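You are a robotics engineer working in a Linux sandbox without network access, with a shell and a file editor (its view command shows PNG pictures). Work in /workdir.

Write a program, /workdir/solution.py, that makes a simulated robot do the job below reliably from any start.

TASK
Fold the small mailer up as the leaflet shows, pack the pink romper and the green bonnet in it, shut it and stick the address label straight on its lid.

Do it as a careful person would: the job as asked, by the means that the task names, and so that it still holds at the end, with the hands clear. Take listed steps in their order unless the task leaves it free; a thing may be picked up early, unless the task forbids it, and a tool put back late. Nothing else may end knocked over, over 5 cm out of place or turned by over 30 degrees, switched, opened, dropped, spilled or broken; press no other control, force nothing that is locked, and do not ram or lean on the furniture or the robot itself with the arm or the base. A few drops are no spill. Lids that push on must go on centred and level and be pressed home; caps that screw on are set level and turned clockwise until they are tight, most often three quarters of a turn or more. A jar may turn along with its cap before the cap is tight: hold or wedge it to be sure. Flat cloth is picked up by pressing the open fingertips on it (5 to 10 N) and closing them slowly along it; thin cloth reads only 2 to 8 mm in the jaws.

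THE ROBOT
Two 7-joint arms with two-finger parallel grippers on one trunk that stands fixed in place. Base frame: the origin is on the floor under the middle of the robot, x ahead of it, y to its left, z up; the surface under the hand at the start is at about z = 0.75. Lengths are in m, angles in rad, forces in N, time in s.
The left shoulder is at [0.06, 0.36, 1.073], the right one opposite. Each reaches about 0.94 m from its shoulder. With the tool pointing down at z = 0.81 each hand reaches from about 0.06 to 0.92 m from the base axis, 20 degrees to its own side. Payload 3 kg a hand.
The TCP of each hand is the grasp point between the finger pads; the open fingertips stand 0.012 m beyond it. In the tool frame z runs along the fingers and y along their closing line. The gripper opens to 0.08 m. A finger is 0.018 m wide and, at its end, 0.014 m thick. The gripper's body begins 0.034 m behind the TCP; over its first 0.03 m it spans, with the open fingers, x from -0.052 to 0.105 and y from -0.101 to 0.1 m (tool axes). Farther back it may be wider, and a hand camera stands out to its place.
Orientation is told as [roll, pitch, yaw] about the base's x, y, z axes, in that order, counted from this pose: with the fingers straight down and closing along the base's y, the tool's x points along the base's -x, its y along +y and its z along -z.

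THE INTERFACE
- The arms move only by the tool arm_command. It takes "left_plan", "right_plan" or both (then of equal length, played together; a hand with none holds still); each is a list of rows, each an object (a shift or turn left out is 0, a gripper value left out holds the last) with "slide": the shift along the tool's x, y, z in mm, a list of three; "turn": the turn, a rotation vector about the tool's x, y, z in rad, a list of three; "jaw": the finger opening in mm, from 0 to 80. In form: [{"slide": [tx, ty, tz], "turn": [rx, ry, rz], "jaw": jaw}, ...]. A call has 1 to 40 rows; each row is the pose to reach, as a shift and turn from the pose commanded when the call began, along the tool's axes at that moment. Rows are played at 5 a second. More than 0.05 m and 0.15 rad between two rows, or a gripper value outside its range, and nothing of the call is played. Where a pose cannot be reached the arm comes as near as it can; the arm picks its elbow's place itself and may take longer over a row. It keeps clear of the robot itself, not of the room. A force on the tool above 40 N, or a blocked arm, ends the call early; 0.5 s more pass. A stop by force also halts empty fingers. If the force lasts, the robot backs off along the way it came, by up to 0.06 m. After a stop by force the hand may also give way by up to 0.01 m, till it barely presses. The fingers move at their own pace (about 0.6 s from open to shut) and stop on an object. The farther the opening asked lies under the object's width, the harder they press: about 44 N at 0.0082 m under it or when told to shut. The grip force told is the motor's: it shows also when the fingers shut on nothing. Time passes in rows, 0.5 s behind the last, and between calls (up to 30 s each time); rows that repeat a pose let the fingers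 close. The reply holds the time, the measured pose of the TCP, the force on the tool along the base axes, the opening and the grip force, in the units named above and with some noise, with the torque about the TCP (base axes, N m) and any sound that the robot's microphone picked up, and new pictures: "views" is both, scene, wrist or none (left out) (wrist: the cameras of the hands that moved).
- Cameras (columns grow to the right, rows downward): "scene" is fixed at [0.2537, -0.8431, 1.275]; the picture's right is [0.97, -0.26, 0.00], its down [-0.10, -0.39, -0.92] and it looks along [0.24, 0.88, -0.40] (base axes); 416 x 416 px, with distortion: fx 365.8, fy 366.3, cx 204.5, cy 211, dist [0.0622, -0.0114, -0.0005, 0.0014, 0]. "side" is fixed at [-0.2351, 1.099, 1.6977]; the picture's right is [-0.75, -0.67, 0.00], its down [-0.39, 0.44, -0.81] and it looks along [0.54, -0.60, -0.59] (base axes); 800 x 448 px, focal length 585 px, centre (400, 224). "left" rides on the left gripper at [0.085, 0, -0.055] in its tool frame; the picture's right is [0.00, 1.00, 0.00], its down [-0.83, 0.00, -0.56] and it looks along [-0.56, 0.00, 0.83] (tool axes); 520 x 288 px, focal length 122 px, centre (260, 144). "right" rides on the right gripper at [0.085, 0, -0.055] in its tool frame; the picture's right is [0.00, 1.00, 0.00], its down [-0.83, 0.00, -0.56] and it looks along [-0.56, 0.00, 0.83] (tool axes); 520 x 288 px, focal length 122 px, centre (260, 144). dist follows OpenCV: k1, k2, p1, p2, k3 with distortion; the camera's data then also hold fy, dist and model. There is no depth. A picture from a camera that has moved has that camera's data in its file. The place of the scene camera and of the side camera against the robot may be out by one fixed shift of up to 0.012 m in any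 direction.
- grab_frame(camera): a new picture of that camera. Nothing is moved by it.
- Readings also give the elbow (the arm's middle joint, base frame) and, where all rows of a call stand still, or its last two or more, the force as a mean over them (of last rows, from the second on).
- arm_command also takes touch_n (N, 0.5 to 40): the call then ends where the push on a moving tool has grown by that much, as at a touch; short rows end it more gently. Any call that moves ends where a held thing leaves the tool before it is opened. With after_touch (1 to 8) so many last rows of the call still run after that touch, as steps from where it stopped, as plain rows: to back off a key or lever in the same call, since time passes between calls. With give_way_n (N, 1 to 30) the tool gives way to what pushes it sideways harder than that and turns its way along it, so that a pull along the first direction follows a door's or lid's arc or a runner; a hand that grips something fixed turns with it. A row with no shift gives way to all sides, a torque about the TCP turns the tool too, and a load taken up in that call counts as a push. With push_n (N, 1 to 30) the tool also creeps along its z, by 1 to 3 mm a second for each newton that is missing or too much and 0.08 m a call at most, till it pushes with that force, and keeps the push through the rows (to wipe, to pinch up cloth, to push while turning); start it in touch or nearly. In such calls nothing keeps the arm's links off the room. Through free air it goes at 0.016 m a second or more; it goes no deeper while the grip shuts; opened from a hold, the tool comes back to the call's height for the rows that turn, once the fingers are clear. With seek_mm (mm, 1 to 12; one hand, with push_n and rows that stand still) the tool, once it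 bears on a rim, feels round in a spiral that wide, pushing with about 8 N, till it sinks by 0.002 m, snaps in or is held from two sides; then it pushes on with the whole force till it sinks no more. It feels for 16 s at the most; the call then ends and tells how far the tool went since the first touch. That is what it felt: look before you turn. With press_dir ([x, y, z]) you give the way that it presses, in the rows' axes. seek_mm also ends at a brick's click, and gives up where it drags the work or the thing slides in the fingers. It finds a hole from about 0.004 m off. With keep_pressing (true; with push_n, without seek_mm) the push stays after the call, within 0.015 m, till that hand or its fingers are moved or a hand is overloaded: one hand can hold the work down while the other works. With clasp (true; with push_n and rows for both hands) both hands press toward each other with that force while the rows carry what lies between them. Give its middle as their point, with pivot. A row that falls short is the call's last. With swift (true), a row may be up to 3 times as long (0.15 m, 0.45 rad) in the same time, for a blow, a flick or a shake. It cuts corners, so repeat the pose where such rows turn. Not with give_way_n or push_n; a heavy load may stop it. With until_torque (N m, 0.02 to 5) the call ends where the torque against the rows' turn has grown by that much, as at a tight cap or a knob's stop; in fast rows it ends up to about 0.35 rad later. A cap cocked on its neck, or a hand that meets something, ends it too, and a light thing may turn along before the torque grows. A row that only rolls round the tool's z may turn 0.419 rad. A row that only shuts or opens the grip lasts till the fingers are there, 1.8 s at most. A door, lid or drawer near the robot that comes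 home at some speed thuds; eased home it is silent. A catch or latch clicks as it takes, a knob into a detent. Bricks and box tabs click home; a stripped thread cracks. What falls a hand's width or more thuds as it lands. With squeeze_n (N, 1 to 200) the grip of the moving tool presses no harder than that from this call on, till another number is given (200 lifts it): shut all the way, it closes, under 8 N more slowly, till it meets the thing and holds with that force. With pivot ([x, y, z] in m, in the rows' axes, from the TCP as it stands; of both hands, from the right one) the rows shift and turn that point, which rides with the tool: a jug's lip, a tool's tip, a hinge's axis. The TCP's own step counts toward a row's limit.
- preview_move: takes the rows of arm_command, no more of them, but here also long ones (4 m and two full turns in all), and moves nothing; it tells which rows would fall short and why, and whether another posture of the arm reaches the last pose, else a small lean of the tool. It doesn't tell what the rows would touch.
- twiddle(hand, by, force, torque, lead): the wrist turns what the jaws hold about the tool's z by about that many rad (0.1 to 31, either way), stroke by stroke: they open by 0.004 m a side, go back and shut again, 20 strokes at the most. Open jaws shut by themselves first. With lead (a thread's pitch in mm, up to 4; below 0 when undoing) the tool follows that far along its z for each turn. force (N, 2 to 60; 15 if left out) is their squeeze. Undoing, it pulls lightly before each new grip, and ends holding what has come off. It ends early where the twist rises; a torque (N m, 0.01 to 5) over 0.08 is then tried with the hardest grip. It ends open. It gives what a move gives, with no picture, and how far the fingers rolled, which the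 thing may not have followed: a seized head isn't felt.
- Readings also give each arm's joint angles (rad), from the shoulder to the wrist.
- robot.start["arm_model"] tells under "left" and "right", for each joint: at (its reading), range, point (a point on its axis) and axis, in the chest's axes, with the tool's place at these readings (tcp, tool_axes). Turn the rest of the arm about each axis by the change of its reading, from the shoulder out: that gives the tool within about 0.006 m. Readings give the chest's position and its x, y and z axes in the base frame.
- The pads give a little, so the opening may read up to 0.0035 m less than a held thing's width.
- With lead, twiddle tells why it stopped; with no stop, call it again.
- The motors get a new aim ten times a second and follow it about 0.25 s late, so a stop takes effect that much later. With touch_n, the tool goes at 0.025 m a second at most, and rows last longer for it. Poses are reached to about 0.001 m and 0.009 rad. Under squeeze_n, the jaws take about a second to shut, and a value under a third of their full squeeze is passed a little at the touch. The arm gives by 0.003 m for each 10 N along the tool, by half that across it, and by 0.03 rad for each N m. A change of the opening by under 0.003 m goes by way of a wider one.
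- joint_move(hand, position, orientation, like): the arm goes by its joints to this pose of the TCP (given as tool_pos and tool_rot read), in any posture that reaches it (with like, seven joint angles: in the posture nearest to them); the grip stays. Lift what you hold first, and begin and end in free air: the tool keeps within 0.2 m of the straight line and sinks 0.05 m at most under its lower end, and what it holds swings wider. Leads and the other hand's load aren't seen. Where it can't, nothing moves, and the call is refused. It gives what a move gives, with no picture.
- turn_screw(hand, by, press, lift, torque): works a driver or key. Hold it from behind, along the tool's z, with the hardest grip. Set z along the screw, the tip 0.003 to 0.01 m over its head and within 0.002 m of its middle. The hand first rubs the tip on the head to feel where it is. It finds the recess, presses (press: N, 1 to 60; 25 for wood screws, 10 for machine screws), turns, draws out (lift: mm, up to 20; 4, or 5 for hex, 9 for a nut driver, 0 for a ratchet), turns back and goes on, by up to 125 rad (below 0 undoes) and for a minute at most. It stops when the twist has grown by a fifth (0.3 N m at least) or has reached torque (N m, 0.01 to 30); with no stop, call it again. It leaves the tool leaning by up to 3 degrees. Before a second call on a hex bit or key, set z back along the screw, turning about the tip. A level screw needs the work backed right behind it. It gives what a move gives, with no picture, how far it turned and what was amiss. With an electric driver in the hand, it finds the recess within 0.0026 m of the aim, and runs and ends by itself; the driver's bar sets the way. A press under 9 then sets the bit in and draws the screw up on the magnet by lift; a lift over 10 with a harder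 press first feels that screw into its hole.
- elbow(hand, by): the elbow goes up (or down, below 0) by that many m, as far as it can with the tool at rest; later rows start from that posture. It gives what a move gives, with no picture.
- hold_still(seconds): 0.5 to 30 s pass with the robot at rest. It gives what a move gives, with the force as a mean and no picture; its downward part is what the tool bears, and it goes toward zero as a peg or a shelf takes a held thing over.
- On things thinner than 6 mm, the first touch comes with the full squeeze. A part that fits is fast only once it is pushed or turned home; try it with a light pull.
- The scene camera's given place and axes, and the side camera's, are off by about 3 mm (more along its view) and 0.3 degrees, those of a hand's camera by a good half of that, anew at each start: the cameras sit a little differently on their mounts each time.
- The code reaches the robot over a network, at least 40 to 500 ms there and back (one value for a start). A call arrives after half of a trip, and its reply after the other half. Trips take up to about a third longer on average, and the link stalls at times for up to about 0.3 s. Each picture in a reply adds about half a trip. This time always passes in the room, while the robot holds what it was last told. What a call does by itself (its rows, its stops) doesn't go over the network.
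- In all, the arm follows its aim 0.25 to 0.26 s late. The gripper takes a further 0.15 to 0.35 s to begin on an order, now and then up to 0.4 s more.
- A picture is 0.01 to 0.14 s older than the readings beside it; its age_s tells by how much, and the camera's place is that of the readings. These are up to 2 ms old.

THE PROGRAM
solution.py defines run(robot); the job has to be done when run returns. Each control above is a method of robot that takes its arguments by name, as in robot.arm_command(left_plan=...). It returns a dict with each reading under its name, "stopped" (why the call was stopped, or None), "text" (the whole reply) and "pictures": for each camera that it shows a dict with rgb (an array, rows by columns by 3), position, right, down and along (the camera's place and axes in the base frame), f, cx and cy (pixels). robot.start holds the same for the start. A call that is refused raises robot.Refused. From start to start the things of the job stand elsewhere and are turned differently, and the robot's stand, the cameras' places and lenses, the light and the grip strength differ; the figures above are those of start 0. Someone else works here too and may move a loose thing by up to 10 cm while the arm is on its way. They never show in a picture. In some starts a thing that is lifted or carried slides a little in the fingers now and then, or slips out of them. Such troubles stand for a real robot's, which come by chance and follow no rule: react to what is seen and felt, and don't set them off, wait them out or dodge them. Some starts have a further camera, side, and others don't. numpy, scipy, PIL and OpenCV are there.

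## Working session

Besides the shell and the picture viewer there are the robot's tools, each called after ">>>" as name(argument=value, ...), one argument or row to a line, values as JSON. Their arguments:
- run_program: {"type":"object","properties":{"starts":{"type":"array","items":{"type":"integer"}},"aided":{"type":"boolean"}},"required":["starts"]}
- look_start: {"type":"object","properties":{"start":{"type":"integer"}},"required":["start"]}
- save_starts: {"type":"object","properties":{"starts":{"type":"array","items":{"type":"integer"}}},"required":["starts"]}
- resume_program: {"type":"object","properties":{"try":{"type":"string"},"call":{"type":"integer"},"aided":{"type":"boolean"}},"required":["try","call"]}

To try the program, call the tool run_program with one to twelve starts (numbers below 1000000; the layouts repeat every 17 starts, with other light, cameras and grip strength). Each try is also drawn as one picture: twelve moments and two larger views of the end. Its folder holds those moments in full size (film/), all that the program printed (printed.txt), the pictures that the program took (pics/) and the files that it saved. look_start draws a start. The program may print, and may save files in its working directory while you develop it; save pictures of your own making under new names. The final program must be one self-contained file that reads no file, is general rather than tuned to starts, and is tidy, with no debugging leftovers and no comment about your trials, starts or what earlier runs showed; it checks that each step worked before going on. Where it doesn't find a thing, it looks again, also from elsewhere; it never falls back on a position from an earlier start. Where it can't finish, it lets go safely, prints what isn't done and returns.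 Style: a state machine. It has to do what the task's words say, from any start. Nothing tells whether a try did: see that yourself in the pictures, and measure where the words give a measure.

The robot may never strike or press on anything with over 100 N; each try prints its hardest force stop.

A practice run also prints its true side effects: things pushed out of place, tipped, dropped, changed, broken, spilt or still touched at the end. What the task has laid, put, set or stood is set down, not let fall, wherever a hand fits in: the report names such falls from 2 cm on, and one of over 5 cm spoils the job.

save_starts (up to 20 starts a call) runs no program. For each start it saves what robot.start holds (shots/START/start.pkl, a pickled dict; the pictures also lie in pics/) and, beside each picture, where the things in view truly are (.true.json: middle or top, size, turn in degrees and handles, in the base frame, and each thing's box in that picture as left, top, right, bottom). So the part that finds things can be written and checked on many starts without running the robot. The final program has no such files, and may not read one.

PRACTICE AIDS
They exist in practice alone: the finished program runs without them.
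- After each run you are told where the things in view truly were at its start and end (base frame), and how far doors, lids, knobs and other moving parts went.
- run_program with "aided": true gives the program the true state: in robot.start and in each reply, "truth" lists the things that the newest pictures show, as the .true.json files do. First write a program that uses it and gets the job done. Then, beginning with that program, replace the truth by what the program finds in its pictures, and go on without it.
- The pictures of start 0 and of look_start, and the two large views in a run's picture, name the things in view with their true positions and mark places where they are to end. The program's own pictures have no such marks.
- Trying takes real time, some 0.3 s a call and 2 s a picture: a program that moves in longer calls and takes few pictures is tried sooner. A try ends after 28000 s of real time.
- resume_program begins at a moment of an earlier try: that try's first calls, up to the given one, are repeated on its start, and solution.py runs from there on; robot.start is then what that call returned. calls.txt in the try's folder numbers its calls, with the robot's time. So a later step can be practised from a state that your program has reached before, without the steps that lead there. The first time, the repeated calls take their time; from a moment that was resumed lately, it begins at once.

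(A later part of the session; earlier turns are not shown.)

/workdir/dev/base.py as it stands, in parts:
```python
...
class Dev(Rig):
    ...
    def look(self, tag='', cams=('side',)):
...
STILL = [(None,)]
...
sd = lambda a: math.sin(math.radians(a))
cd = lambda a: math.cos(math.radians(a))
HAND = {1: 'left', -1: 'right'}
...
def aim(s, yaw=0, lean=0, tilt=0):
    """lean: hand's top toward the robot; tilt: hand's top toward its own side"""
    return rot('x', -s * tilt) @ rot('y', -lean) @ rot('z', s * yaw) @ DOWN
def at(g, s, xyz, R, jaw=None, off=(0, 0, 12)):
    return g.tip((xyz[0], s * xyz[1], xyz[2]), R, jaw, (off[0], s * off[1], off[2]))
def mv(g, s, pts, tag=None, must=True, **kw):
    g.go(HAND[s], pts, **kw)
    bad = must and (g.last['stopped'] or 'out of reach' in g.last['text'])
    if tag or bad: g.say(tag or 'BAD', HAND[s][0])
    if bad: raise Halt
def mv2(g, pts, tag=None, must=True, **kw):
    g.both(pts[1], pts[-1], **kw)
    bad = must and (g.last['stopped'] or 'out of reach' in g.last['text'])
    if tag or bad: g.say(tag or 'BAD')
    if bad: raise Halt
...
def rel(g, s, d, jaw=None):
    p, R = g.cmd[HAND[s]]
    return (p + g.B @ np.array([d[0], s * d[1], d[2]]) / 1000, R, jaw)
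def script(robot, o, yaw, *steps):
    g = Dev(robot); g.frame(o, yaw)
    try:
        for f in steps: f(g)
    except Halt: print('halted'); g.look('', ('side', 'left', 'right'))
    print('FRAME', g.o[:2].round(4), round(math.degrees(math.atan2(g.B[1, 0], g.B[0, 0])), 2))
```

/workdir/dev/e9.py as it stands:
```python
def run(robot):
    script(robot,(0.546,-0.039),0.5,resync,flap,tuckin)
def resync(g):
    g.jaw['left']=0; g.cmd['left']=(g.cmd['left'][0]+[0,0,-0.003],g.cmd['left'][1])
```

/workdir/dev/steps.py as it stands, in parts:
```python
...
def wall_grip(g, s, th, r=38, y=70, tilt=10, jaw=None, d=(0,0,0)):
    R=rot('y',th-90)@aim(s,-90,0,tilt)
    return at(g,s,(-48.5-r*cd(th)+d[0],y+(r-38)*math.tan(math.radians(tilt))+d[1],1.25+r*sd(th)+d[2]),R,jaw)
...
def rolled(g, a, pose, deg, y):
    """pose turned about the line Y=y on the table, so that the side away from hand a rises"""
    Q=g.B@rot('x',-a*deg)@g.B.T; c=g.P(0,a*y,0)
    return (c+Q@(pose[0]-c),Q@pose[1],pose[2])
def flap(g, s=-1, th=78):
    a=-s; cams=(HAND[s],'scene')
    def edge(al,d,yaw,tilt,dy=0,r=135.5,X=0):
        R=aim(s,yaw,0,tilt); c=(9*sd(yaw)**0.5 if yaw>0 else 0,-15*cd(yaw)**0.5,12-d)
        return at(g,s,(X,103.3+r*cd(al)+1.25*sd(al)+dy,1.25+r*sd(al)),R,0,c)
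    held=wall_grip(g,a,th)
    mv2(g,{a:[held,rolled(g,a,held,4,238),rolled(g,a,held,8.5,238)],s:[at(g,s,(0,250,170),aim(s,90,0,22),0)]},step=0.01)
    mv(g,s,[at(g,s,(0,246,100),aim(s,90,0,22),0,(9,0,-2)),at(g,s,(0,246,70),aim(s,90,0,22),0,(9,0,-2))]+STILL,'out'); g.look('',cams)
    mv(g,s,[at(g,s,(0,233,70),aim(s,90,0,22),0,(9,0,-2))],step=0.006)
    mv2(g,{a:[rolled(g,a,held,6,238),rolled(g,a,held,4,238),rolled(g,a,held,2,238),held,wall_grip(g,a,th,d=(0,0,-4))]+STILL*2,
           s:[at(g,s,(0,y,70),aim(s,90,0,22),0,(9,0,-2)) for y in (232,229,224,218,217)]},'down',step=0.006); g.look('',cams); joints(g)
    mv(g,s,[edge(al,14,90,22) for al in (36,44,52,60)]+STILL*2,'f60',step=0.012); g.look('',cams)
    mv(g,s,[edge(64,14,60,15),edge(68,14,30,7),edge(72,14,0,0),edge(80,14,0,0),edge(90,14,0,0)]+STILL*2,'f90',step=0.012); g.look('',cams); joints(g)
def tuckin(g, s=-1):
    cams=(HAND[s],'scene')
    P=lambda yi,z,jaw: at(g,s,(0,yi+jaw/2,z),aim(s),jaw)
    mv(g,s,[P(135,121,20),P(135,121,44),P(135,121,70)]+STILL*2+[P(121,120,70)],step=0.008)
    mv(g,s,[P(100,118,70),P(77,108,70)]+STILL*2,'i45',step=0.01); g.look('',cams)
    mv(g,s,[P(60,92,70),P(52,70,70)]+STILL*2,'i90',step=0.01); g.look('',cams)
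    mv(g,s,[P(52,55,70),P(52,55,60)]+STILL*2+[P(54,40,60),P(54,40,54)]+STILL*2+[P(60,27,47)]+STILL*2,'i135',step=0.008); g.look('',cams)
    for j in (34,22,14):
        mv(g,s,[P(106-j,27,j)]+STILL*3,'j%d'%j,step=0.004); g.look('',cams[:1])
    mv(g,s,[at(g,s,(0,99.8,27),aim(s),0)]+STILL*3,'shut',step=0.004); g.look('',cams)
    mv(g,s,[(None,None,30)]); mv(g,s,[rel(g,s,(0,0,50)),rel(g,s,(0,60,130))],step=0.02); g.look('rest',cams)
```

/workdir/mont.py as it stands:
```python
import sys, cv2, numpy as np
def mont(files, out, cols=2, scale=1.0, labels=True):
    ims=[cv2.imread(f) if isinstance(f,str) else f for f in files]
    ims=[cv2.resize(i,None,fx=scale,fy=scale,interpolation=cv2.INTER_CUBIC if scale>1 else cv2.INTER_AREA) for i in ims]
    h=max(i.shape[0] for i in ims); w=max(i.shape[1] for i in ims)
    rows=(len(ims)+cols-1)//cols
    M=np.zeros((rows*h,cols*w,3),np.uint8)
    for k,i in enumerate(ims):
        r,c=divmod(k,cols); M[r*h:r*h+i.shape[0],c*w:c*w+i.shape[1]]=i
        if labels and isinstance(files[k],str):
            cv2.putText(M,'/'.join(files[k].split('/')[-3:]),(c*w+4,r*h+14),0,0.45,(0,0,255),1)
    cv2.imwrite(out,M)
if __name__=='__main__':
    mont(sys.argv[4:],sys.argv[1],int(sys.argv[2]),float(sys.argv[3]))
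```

```bash
cd /workdir
ls runs/029_start9/pics/*.png | head -6; python3 -c "
from mont import mont
import glob,cv2
f=sorted(glob.glob('runs/029_start9/pics/*scene.png')); g=sorted(glob.glob('runs/029_start9/pics/*right.png'))
print(f[:3],g[:3])
mont([cv2.resize(cv2.imread(x)[150:330,90:330],None,fx=2,fy=2,interpolation=cv2.INTER_CUBIC) for x in f[:3]]+[cv2.imread(x) for x in g[:3]],'v/a.png',3,1)"
```

```text
runs/029_start9/pics/117_scene.png
runs/029_start9/pics/120_right.png
runs/029_start9/pics/121_scene.png
runs/029_start9/pics/124_right.png
runs/029_start9/pics/125_scene.png
runs/029_start9/pics/127_right.png
['runs/029_start9/pics/117_scene.png', 'runs/029_start9/pics/121_scene.png', 'runs/029_start9/pics/125_scene.png'] ['runs/029_start9/pics/120_right.png', 'runs/029_start9/pics/124_right.png', 'runs/029_start9/pics/127_right.png']
```

View /workdir/v/a.png

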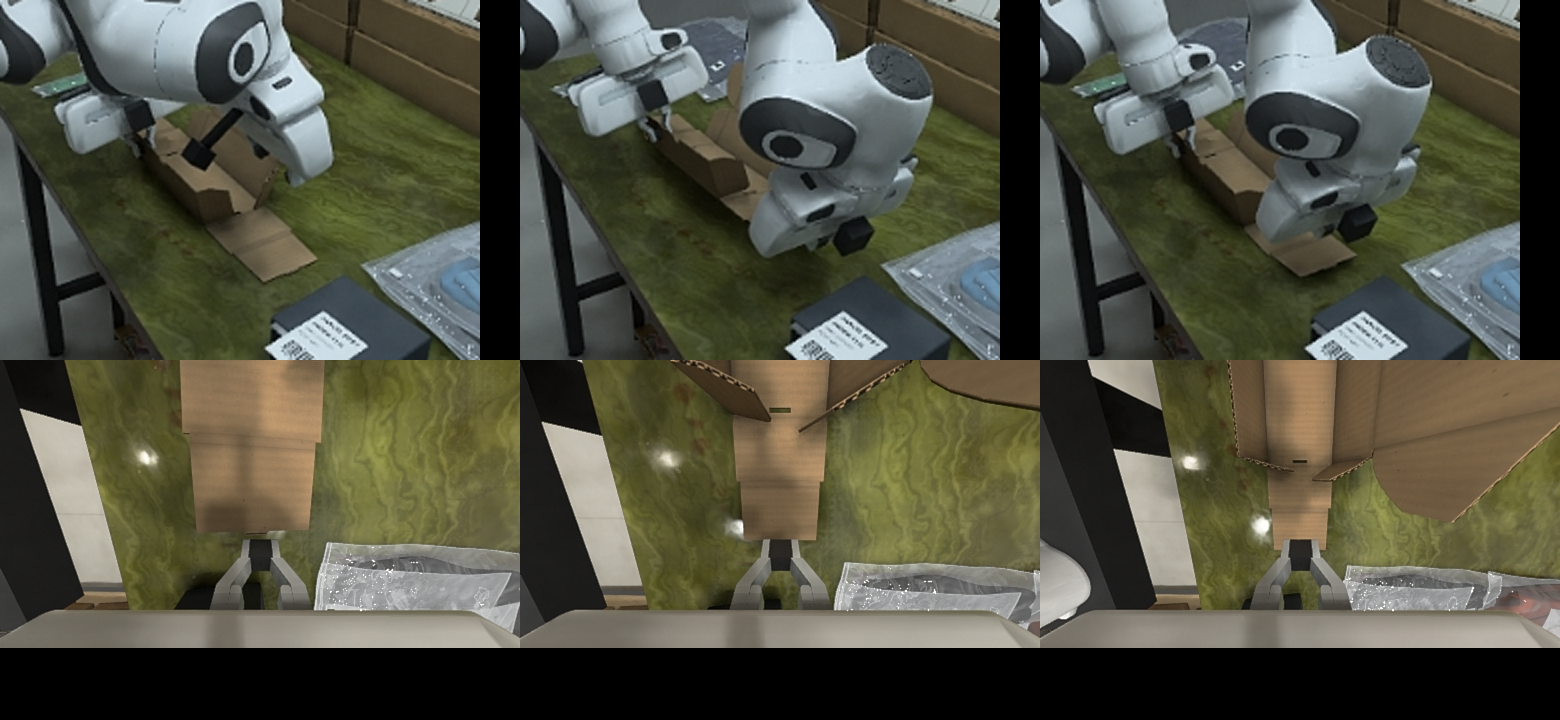

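```bash
cd /workdir && python3 - <<'E'
s=open('/workdir/dev/steps.py').read()
a=s.index('def flap(g'); b=s.index('def tuckin')
s=s[:a]+'''def flap(g, s=-1, th=78, pivot=238, roll=13.5):
    a=-s; cams=(HAND[s],'scene')
    def under(al,yaw,tilt,r=112,X=0):
        gap=1.25+9*abs(sd(yaw))*sd(min(90,al+tilt))+15*abs(cd(yaw))*sd(min(90,al+tilt))
        return at(g,s,(X,103.3+r*cd(al)+gap*sd(al),1.25+r*sd(al)-gap*cd(al)),aim(s,yaw,0,tilt),0)
    tip=lambda y,z: at(g,s,(0,y,z),aim(s,90,0,38),0,(9,0,12))
    held=wall_grip(g,a,th)
    mv2(g,{a:[held]+[rolled(g,a,held,roll*k/4,pivot) for k in (1,2,3,4)],s:[tip(245,170)]},step=0.02)
    mv(g,s,[tip(245,80)]); mv(g,s,[tip(208,80)]+STILL,'in',step=0.012); g.look('',cams)
    mv2(g,{a:[rolled(g,a,held,roll*k/6,pivot) for k in (5,4,3,2,1,0)]+[wall_grip(g,a,th,d=(0,0,-4))]+STILL*2,
           s:[tip(y,80) for y in (207,205,202,197,191,184,182)]},'down',step=0.012); g.look('',cams)
    if g.last[HAND[s]+'_wrist_force'][2]>-0.0 and False: raise Halt
    mv(g,s,[under(52,90,34),under(60,90,26)]+STILL*2,'f60',step=0.012); T=g.look('',cams)
    mv(g,s,[under(64,60,17),under(68,30,8),under(72,0,0,118),under(80,0,0,120),under(90,0,0,120)]+STILL*2,'f90',step=0.012); T.update(g.look('',cams))
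    if T.get(HAND[s]+' outer wall',{'now':0})['now']<50: raise Halt
'''+s[b:]
open('/workdir/dev/steps.py','w').write(s)
E
cat dev/base.py dev/steps.py dev/e9.py > solution.py
```

```text
(no output)
```

>>> resume_program(
  try="028_start9",
  call=92,
  aided=true,
)

```text
start 9: the program ran to its end; ended at 180 s after 32 calls; force stops 0; side effects: order box front is still touched; order box right side is still touched; order box right inner is still touched; picture: runs/030_start9/film.png
truly, at the start (base frame, m): small mailer middle [0.488, -0.049, 0.751], turned -91.0 degrees; pink romper middle [0.526, 0.274, 0.758], turned 7.0 degrees; small mailer inside top [0.492, -0.049, 0.753], turned -91.0 degrees; green bonnet middle [0.495, 0.393, 0.759], turned 9.0 degrees; address label middle [0.458, -0.452, 0.825], turned -81.0 degrees; small mailer left inner wall middle [0.492, 0.158, 0.751], turned to -0.0 degrees (shut 90.0, open 0.0); small mailer left wall top middle [0.491, 0.123, 0.751], turned to -0.0 degrees (shut 90.0, open 0.0); small mailer left outer wall middle [0.49, 0.087, 0.751], turned to -0.0 degrees (shut 90.0, open 0.0); small mailer left back ear middle [0.57, 0.071, 0.751], turned to 0.0 degrees (shut 90.0, open 0.0); small mailer right back ear middle [0.565, -0.171, 0.751], turned to 0.0 degrees (shut 90.0, open 0.0); small mailer right lid wing middle [0.646, -0.167, 0.751], turned to 0.0 degrees (shut 90.0, open 0.0); small mailer left front ear middle [0.411, 0.074, 0.751], turned to -0.0 degrees (shut 90.0, open 0.0); small mailer right wall top middle [0.485, -0.221, 0.751], turned to -0.0 degrees (shut 90.0, open 0.0); small mailer right inner wall middle [0.484, -0.256, 0.751], turned to -0.0 degrees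 (shut 90.0, open 0.0); small mailer right outer wall middle [0.485, -0.185, 0.751], turned to -0.0 degrees (shut 90.0, open 0.0); small mailer left lid wing middle [0.65, 0.064, 0.751], turned to 0.0 degrees (shut 90.0, open 0.0)
truly, at the end (base frame, m): small mailer middle [0.545, -0.04, 0.752], turned -90.0 degrees; small mailer inside top [0.549, -0.04, 0.753], turned -90.0 degrees; green bonnet middle [0.495, 0.393, 0.759], turned 9.0 degrees; address label middle [0.458, -0.452, 0.825], turned -81.0 degrees; small mailer right inner wall middle [0.545, -0.133, 0.788], turned to 102.0 degrees (shut 90.0, open 0.0); small mailer right outer wall middle [0.545, -0.144, 0.784], turned to 89.4 degrees (shut 90.0, open 0.0); small mailer right wall top middle [0.545, -0.141, 0.818], turned to 69.7 degrees (shut 90.0, open 0.0); small mailer right front ear middle [0.511, -0.141, 0.786], turned to 89.2 degrees (shut 90.0, open 0.0); small mailer right back ear middle [0.589, -0.141, 0.789], turned to 89.1 degrees (shut 90.0, open 0.0); small mailer left front ear middle [0.49, 0.081, 0.782], turned to -0.7 degrees (shut 90.0, open 0.0); small mailer front wall middle [0.49, -0.04, 0.783], turned to 77.4 degrees (shut 90.0, open 0.0); small mailer left outer wall middle [0.546, 0.096, 0.752], turned to 0.8 degrees (shut 90.0, open 0.0); small mailer right lid wing middle [0.641, -0.156, 0.853], turned to 14.7 degrees (shut 90.0, open 0.0); small mailer back wall middle [0.609, -0.041, 0.78], turned to 62.0 degrees (shut 90.0, open 0.0); small mailer left wall top middle [0.546, 0.131, 0.753], turned to 1.1 degrees (shut 90.0, open 0.0); small mailer left back ear middle [0.609, 0.081, 0.779], turned to -1.0 degrees (shut 90.0, open 0.0)
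truly, parts that move: small mailer left inner wall turns from 90 (shut) to 0 (open) degrees: -0 at the start, -0 to 4.6 on the way, 1.2 at the end; small mailer left wall top turns from 90 (shut) to 0 (open) degrees: -0 at the start, -0.5 to 5.2 on the way, 1.1 at the end; small mailer left outer wall turns from 90 (shut) to 0 (open) degrees: -0 at the start, -0 to 2.7 on the way, 0.8 at the end; small mailer left back ear turns from 90 (shut) to 0 (open) degrees: 0 at the start, -1.1 to 0 on the way, -1 at the end; small mailer right back ear turns from 90 (shut) to 0 (open) degrees: 0 at the start, 0 to 96.2 on the way, 89.1 at the end; small mailer right lid wing turns from 90 (shut) to 0 (open) degrees: 0 at the start, 0 to 14.7 on the way, 14.7 at the end; small mailer left front ear turns from 90 (shut) to 0 (open) degrees: -0 at the start, -1 to -0 on the way, -0.7 at the end; small mailer right wall top turns from 90 (shut) to 0 (open) degrees: -0 at the start, -0 to 77.8 on the way, 69.7 at the end
in t=147 r(0.4 -215.9 76.2) F(-0.0 -0.4 0.5) w0.1 g22
  LOOK  bw=66 fw=67 lbe=-1 lfe=-1 liw=4 low=3 lwt=5 rbe=58 rfe=74 riw=2 row=4 rwt=2 box[-2.0, 4.0, 45.0] yaw0 tilt17
down t=150 l(-57.2 69.3 38.4) F(-1.9 2.8 12.9) w3.1 g39 r(1.0 -189.6 75.6) F(1.1 -0.8 -0.1) w0.1 g21
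  LOOK  bw=65 fw=78 lbe=-1 lfe=-1 liw=1 low=1 lwt=1 rbe=60 rfe=74 riw=7 rlw=15 row=40 rwt=8 box[-1.0, -2.0, 2.0] yaw0 tilt0
f60 t=153 r(0.6 -169.1 95.1) F(0.4 -0.4 -0.7) w0.1 g21
  LOOK  bw=63 fw=77 lbe=-1 lfe=-1 low=1 lwt=1 rbe=70 rfe=78 riw=6 rlw=15 row=55 rwt=7 box[-1.0, -2.0, 2.0] yaw0 tilt0
f90 t=158 r(0.3 -120.2 122.4) F(-0.0 -0.9 -0.1) w0.1 g21
  LOOK  bw=62 fw=81 lbe=-1 lfe=-1 low=1 lwt=1 rbe=86 rfe=88 riw=7 rlw=15 row=84 rwt=8 box[-1.0, -2.0, 4.0] yaw0 tilt3
i45 t=164 r(0.2 -113.1 109.3) F(1.9 -1.4 0.0) w70.1 g0
  LOOK  bw=62 fw=77 lbe=-1 lfe=-1 low=1 lwt=1 rbe=96 rfe=104 riw=13 rlw=15 row=93 rwt=29 box[-1.0, -2.0, 2.0] yaw0 tilt0
i90 t=167 r(0.5 -88.4 72.1) F(-0.1 -0.4 1.0) w70.1 g0
  LOOK  bw=62 fw=77 lfe=-1 low=1 lwt=1 rbe=92 rfe=96 riw=17 rlw=15 row=91 rwt=70 box[-1.0, -2.0, 1.0] yaw0 tilt0
i135 t=172 r(0.6 -84.7 28.7) F(-0.6 -0.5 1.0) w47.3 g1
  LOOK  bw=62 fw=77 lbe=-1 lfe=-1 low=1 lwt=1 rbe=92 rfe=99 riw=68 rlw=15 row=92 rwt=76 box[-1.0, -2.0, 2.0] yaw0 tilt0
j34 t=174 r(0.6 -90.0 28.6) F(0.9 -0.5 -0.3) w33.8 g2
  LOOK  bw=62 fw=77 lbe=-1 lfe=-1 low=1 lwt=1 rbe=89 rfe=92 riw=73 rlw=15 row=89 rwt=76 box[-1.0, -2.0, 2.0] yaw0 tilt0
j22 t=177 r(0.5 -96.4 28.4) F(1.2 -2.5 0.1) w21.2 g3
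  LOOK  bw=62 fw=77 lbe=-1 lfe=-1 low=1 lwt=1 rbe=89 rfe=91 riw=91 rlw=15 row=90 rwt=73 box[-1.0, -2.0, 2.0] yaw0 tilt0
j14 t=179 r(0.3 -99.5 28.7) F(-0.1 1.2 0.7) w17.2 g0 STOP row 4 (right hand): the held thing left the tool; the commanded pose is now the measured one
halted
  LOOK  bw=62 fw=77 lbe=-1 lfe=-1 low=1 lwt=1 rbe=89 rfe=89 riw=104 rlw=15 row=90 rwt=71 box[-1.0, -2.0, 2.0] yaw0 tilt0
FRAME [ 0.546 -0.039] 0.5
```

```bash
cd /workdir
tail -33 runs/030_start9/calls.txt | tr '\n' ';'
python3 - <<'E'
s=open('/workdir/dev/steps.py').read()
a=s.index('def tuckin')
s=s[:a]+'''def square(g, a):
    mv(g,a,[wall_grip(g,a,t,d=(0,0,-4)) for t in (82,86,90)]+STILL*2,'sq',step=0.004)
def tuckin(g, s=-1):
    cams=(HAND[s],)
    P=lambda yi,z,jaw: at(g,s,(0,yi+jaw/2,z),aim(s),jaw)
    mv(g,s,[P(135,121,20),P(135,121,44),P(135,121,70)]+STILL*2+[P(121,120,70)],step=0.008)
    mv(g,s,[P(100,118,70),P(77,108,70),P(60,92,70),P(52,70,70)]+STILL*2,'i90',step=0.01); g.look('',cams)
    mv(g,s,[P(52,55,70),P(52,55,60)]+STILL*2+[P(54,40,60),P(54,40,54)]+STILL*2+[P(60,27,47)]+STILL*2,'i135',step=0.008); g.look('',cams)
    mv(g,s,[at(g,s,(0,92,27),aim(s),28)]+STILL*2,'j28',step=0.004); g.look('',cams)
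    mv(g,s,[at(g,s,(0,99.8,27),aim(s),0)]+STILL*3,'shut',must=False,step=0.004,squeeze_n=20); g.look('',cams+('scene',))
    mv(g,s,[at(g,s,(0,99.8,24),aim(s),0)]+STILL*3,'down',must=False,step=0.002); g.look('',cams)
    mv(g,s,[(None,None,30)],'open',must=False); mv(g,s,[rel(g,s,(0,0,50)),rel(g,s,(0,60,130))],step=0.02); g.look('rest',cams+('scene',))
'''
open('/workdir/dev/steps.py','w').write(s)
E
cat > dev/e9.py <<'E'
def run(robot):
    script(robot,(0.545,-0.040),0.3,resync,lambda g: square(g,1),tuckin)
def resync(g):
    g.jaw['left']=0; g.cmd['left']=(g.cmd['left'][0]+[0,0,-0.003],g.cmd['left'][1])
E
cat dev/base.py dev/steps.py dev/e9.py > solution.py
```

```text
92 140.9 s grab_frame;93 144.4 s arm_command;94 145.5 s arm_command;95 147.2 s arm_command;96 147.5 s grab_frame;97 147.8 s grab_frame;98 150.4 s arm_command;99 150.7 s grab_frame;100 151.0 s grab_frame;101 153.0 s arm_command;102 153.2 s grab_frame;103 153.5 s grab_frame;104 158.0 s arm_command;105 158.2 s grab_frame;106 158.5 s grab_frame;107 161.7 s arm_command;108 164.0 s arm_command;109 164.3 s grab_frame;110 164.6 s grab_frame;111 167.0 s arm_command;112 167.3 s grab_frame;113 167.6 s grab_frame;114 171.8 s arm_command;115 172.0 s grab_frame;116 172.3 s grab_frame;117 174.1 s arm_command;118 174.4 s grab_frame;119 177.0 s arm_command;120 177.2 s grab_frame;121 178.9 s arm_command;122 179.1 s grab_frame;123 179.5 s grab_frame;124 179.8 s grab_frame;
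```

```bash
cd /workdir && cat dev/base.py
```

```text
import math
import numpy as np
import cv2
from scipy.spatial.transform import Rotation as Rot, Slerp

DOWN = np.diag([-1.0, 1.0, -1.0])

def rot(axis, deg):
    a = np.asarray({'x': (1, 0, 0), 'y': (0, 1, 0), 'z': (0, 0, 1)}[axis] if isinstance(axis, str) else axis, float)
    return Rot.from_rotvec(a / np.linalg.norm(a) * math.radians(deg)).as_matrix()

class Rig:
    def __init__(self, robot):
        self.robot = robot
        self.last = robot.start
        self.cmd = {}
        self.jaw = {}
        for h in ('left', 'right'):
            self.sync(h)
            self.jaw[h] = min(80.0, self.last[h + '_width'] * 1000)
    def pose(self, h):
        return np.array(self.last[h + '_tool_pos']), Rot.from_euler('xyz', self.last[h + '_tool_rot']).as_matrix() @ DOWN
    def sync(self, h):
        self.cmd[h] = self.pose(h)
    def path(self, h, pts, step=0.045, turn=0.14):
        """pts: list of (p,R,jaw) -> dense list"""
        p0, R0 = self.cmd[h]; j0 = self.jaw[h]
        out = []
        for w in pts:
            p, R, j = (list(w) + [None, None])[:3]
            p = p0 if p is None else np.asarray(p, float)
            R = R0 if R is None else R
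            j = j0 if j is None else j
            rv = Rot.from_matrix(R0.T @ R).as_rotvec()
            n = max(1, math.ceil(np.linalg.norm(p - p0) / step - 1e-6), math.ceil(np.linalg.norm(rv) / turn - 1e-6))
            for k in range(1, n + 1):
                out.append((p0 + (p - p0) * k / n, R0 @ Rot.from_rotvec(rv * k / n).as_matrix(), j))
            p0, R0, j0 = p, R, j
        return out
    def play(self, paths, views=None, **kw):
        n = max(len(p) for p in paths.values())
        paths = {h: p + [p[-1]] * (n - len(p)) for h, p in paths.items()}
        for a in range(0, n, 40):
            args = dict(kw)
            for h, p in paths.items():
                p0, R0 = self.cmd[h]
                args[h + '_plan'] = [{'slide': (R0.T @ (q - p0) * 1000).round(3).tolist(),
                                      'turn': Rot.from_matrix(R0.T @ R).as_rotvec().round(5).tolist(), 'jaw': float(j)} for q, R, j in p[a:a + 40]]
            if views and a + 40 >= n: args['views'] = views
            self.last = self.robot.arm_command(**args)
            for h, p in paths.items():
                q, R, j = p[a:a + 40][-1]
                self.cmd[h] = (q, R); self.jaw[h] = j
                short = h + ' hand out of reach' in self.last['text']
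                if short: print('SHORT', [l for l in self.last['text'].split('\n') if 'reach' in l])
                if short or 'push_n' in kw or 'give_way_n' in kw: self.sync(h)
            if self.last['stopped']:
                for h in self.cmd: self.sync(h)
            if self.last['stopped'] or 'out of reach' in self.last['text']: break
        return self.last
    def go(self, h, pts, step=0.045, turn=0.14, **kw):
        return self.play({h: self.path(h, pts, step, turn)}, **kw)
    def both(self, lp, rp, step=0.045, turn=0.14, **kw):
        return self.play({'left': self.path('left', lp, step, turn), 'right': self.path('right', rp, step, turn)}, **kw)

def tool(yaw=0.0, pitch=0.0, roll=0.0):
    return rot('z', yaw) @ rot('y', pitch) @ rot('x', roll) @ DOWN

class Dev(Rig):
    """development helpers (aided)"""
    def truth(self):
        return {t['name'].replace('small mailer ', ''): t for t in self.last.get('truth', [])}
    def frame(self, o=None, yaw=None):
        T = self.truth()
        if o is None:
            o = T['small mailer']['centre']; yaw = T['small mailer']['yaw'] + 90
        self.o = np.array([o[0], o[1], 0.75]); self.B = rot('z', yaw)
    def P(self, x, y, z): return self.o + self.B @ np.array([x, y, z]) / 1000
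    def tip(self, xyz, R, jaw=None, off=(0, 0, 12)):
        R = self.B @ R
        return (self.P(*xyz) - R @ np.array(off) / 1000, R, jaw)
    def where(self, h, off=(0, 0, 12)):
        p, R = self.pose(h)
        return self.B.T @ (p + R @ np.array(off) / 1000 - self.o) * 1000
    def say(self, tag, hs='lr'):
        hs = [h for h in ('left', 'right') if h[0] in hs]
        open('log.txt', 'a').write('## %s\n%s\n' % (tag, self.last['text']))
        s = '%s t=%.0f' % (tag, self.last['t'])
        for h in hs:
            s += ' %s(%.1f %.1f %.1f) F(%.1f %.1f %.1f) w%.1f g%.0f' % (h[0], *self.where(h), *(self.B.T @ self.last[h + '_wrist_force']), self.last[h + '_width'] * 1000, self.last[h + '_finger_force'])
        if self.last['stopped']: s += ' STOP ' + str(self.last['stopped'])[11:130]
        for l in self.last['text'].split('\n'):
            if 'sound' in l or 'click' in l or 'heard' in l: s += ' | ' + l
        print(s)
    def look(self, tag='', cams=('side',)):
        T = {}
        keep = self.last
        for c in cams:
            self.last = self.robot.grab_frame(camera=c); T.update(self.truth())
        self.last = keep
        ab = lambda n: ''.join(w[0] for w in n.split())
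        s = ' '.join('%s=%.0f' % (ab(n), t['now']) for n, t in sorted(T.items()) if 'now' in t and n != 'front flap' and abs(t['now']) > 0.6)
        if 'small mailer' in T:
            m = T['small mailer']; s += ' box%s yaw%.0f tilt%d' % (np.round(self.B.T @ (np.array(m['centre']) - self.o) * 1000).tolist(), m['yaw'] + 90, m['tilt'])
        print('  LOOK', tag, s)
        return T

TRUE_NAME = {'small mailer': 'floor', 'front wall': 'front', 'back wall': 'back', 'lid': 'lid', 'tuck flap': 'tuck'}
for _s in ('left', 'right'):
    for _a, _b in (('front ear', 'front ear'), ('back ear', 'back ear'), ('lid wing', 'wing'), ('outer wall', 'outer'), ('wall top', 'top'), ('inner wall', 'inner')):
        TRUE_NAME[_s + ' ' + _a] = _s + ' ' + _b

def refit(g, T):
    """box pose from the true hinge pivots that ride on the floor"""
    ref = {'small mailer': (0, 0), 'front wall': (-48.5, 0), 'back wall': (48.5, 0), 'left outer wall': (0, 103.3), 'right outer wall': (0, -103.3)}
    for s, k in (('left', 1), ('right', -1)):
        if abs(T.get(s + ' outer wall', {'now': 9})['now']) < 3: ref[s + ' wall top'] = (0, 168.3 * k); ref[s + ' inner wall'] = (0, 175.3 * k)
    A = np.array([ref[n] for n in ref if n in T], float); W = np.array([T[n].get('pivot', T[n]['centre'])[:2] for n in ref if n in T]) * 1000
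    if len(A) == 0: print('refit: nothing seen'); return
    a, w = A - A.mean(0), W - W.mean(0)
    yaw = math.degrees(math.atan2((a[:, 0] * w[:, 1] - a[:, 1] * w[:, 0]).sum(), (a * w).sum())) if len(A) > 2 else T['small mailer']['yaw'] + 90
    g.frame((W.mean(0) - rot('z', yaw)[:2, :2] @ A.mean(0)) / 1000, yaw)
    print('  frame %.4f %.4f %.1f n=%d' % (g.o[0], g.o[1], yaw, len(A)))
STILL = [(None,)]

def moment(g, h, point, axis):
    """torque on the tool about a line of the box frame"""
    p, _ = g.pose(h)
    return float((np.array(g.last[h + '_wrist_torque']) + np.cross(p - g.P(*point), g.last[h + '_wrist_force'])) @ (g.B @ np.array(axis, float)))

sd = lambda a: math.sin(math.radians(a))
cd = lambda a: math.cos(math.radians(a))
HAND = {1: 'left', -1: 'right'}
class Halt(Exception): pass
def aim(s, yaw=0, lean=0, tilt=0):
    """lean: hand's top toward the robot; tilt: hand's top toward its own side"""
    return rot('x', -s * tilt) @ rot('y', -lean) @ rot('z', s * yaw) @ DOWN
def at(g, s, xyz, R, jaw=None, off=(0, 0, 12)):
    return g.tip((xyz[0], s * xyz[1], xyz[2]), R, jaw, (off[0], s * off[1], off[2]))
def mv(g, s, pts, tag=None, must=True, **kw):
    g.go(HAND[s], pts, **kw)
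    bad = must and (g.last['stopped'] or 'out of reach' in g.last['text'])
    if tag or bad: g.say(tag or 'BAD', HAND[s][0])
    if bad: raise Halt
def mv2(g, pts, tag=None, must=True, **kw):
    g.both(pts[1], pts[-1], **kw)
    bad = must and (g.last['stopped'] or 'out of reach' in g.last['text'])
    if tag or bad: g.say(tag or 'BAD')
    if bad: raise Halt
def press(g, s, n=20):
    R = g.cmd[HAND[s]][1]
    mv(g, s, STILL * 5, 'pin', push_n=n, keep_pressing=True, press_dir=(R.T @ [0, 0, -1]).round(4).tolist())
def unpin(g, s):
    mv(g, s, [rel(g, s, (0, 0, 16))] + STILL * 2); p = g.cmd[HAND[s]][0]; g.sync(HAND[s]); print('unpin off', np.round((g.cmd[HAND[s]][0] - p) * 1000, 1))
def rel(g, s, d, jaw=None):
    p, R = g.cmd[HAND[s]]
    return (p + g.B @ np.array([d[0], s * d[1], d[2]]) / 1000, R, jaw)
def script(robot, o, yaw, *steps):
    g = Dev(robot); g.frame(o, yaw)
    try:
        for f in steps: f(g)
    except Halt: print('halted'); g.look('', ('side', 'left', 'right'))
    print('FRAME', g.o[:2].round(4), round(math.degrees(math.atan2(g.B[1, 0], g.B[0, 0])), 2))
```

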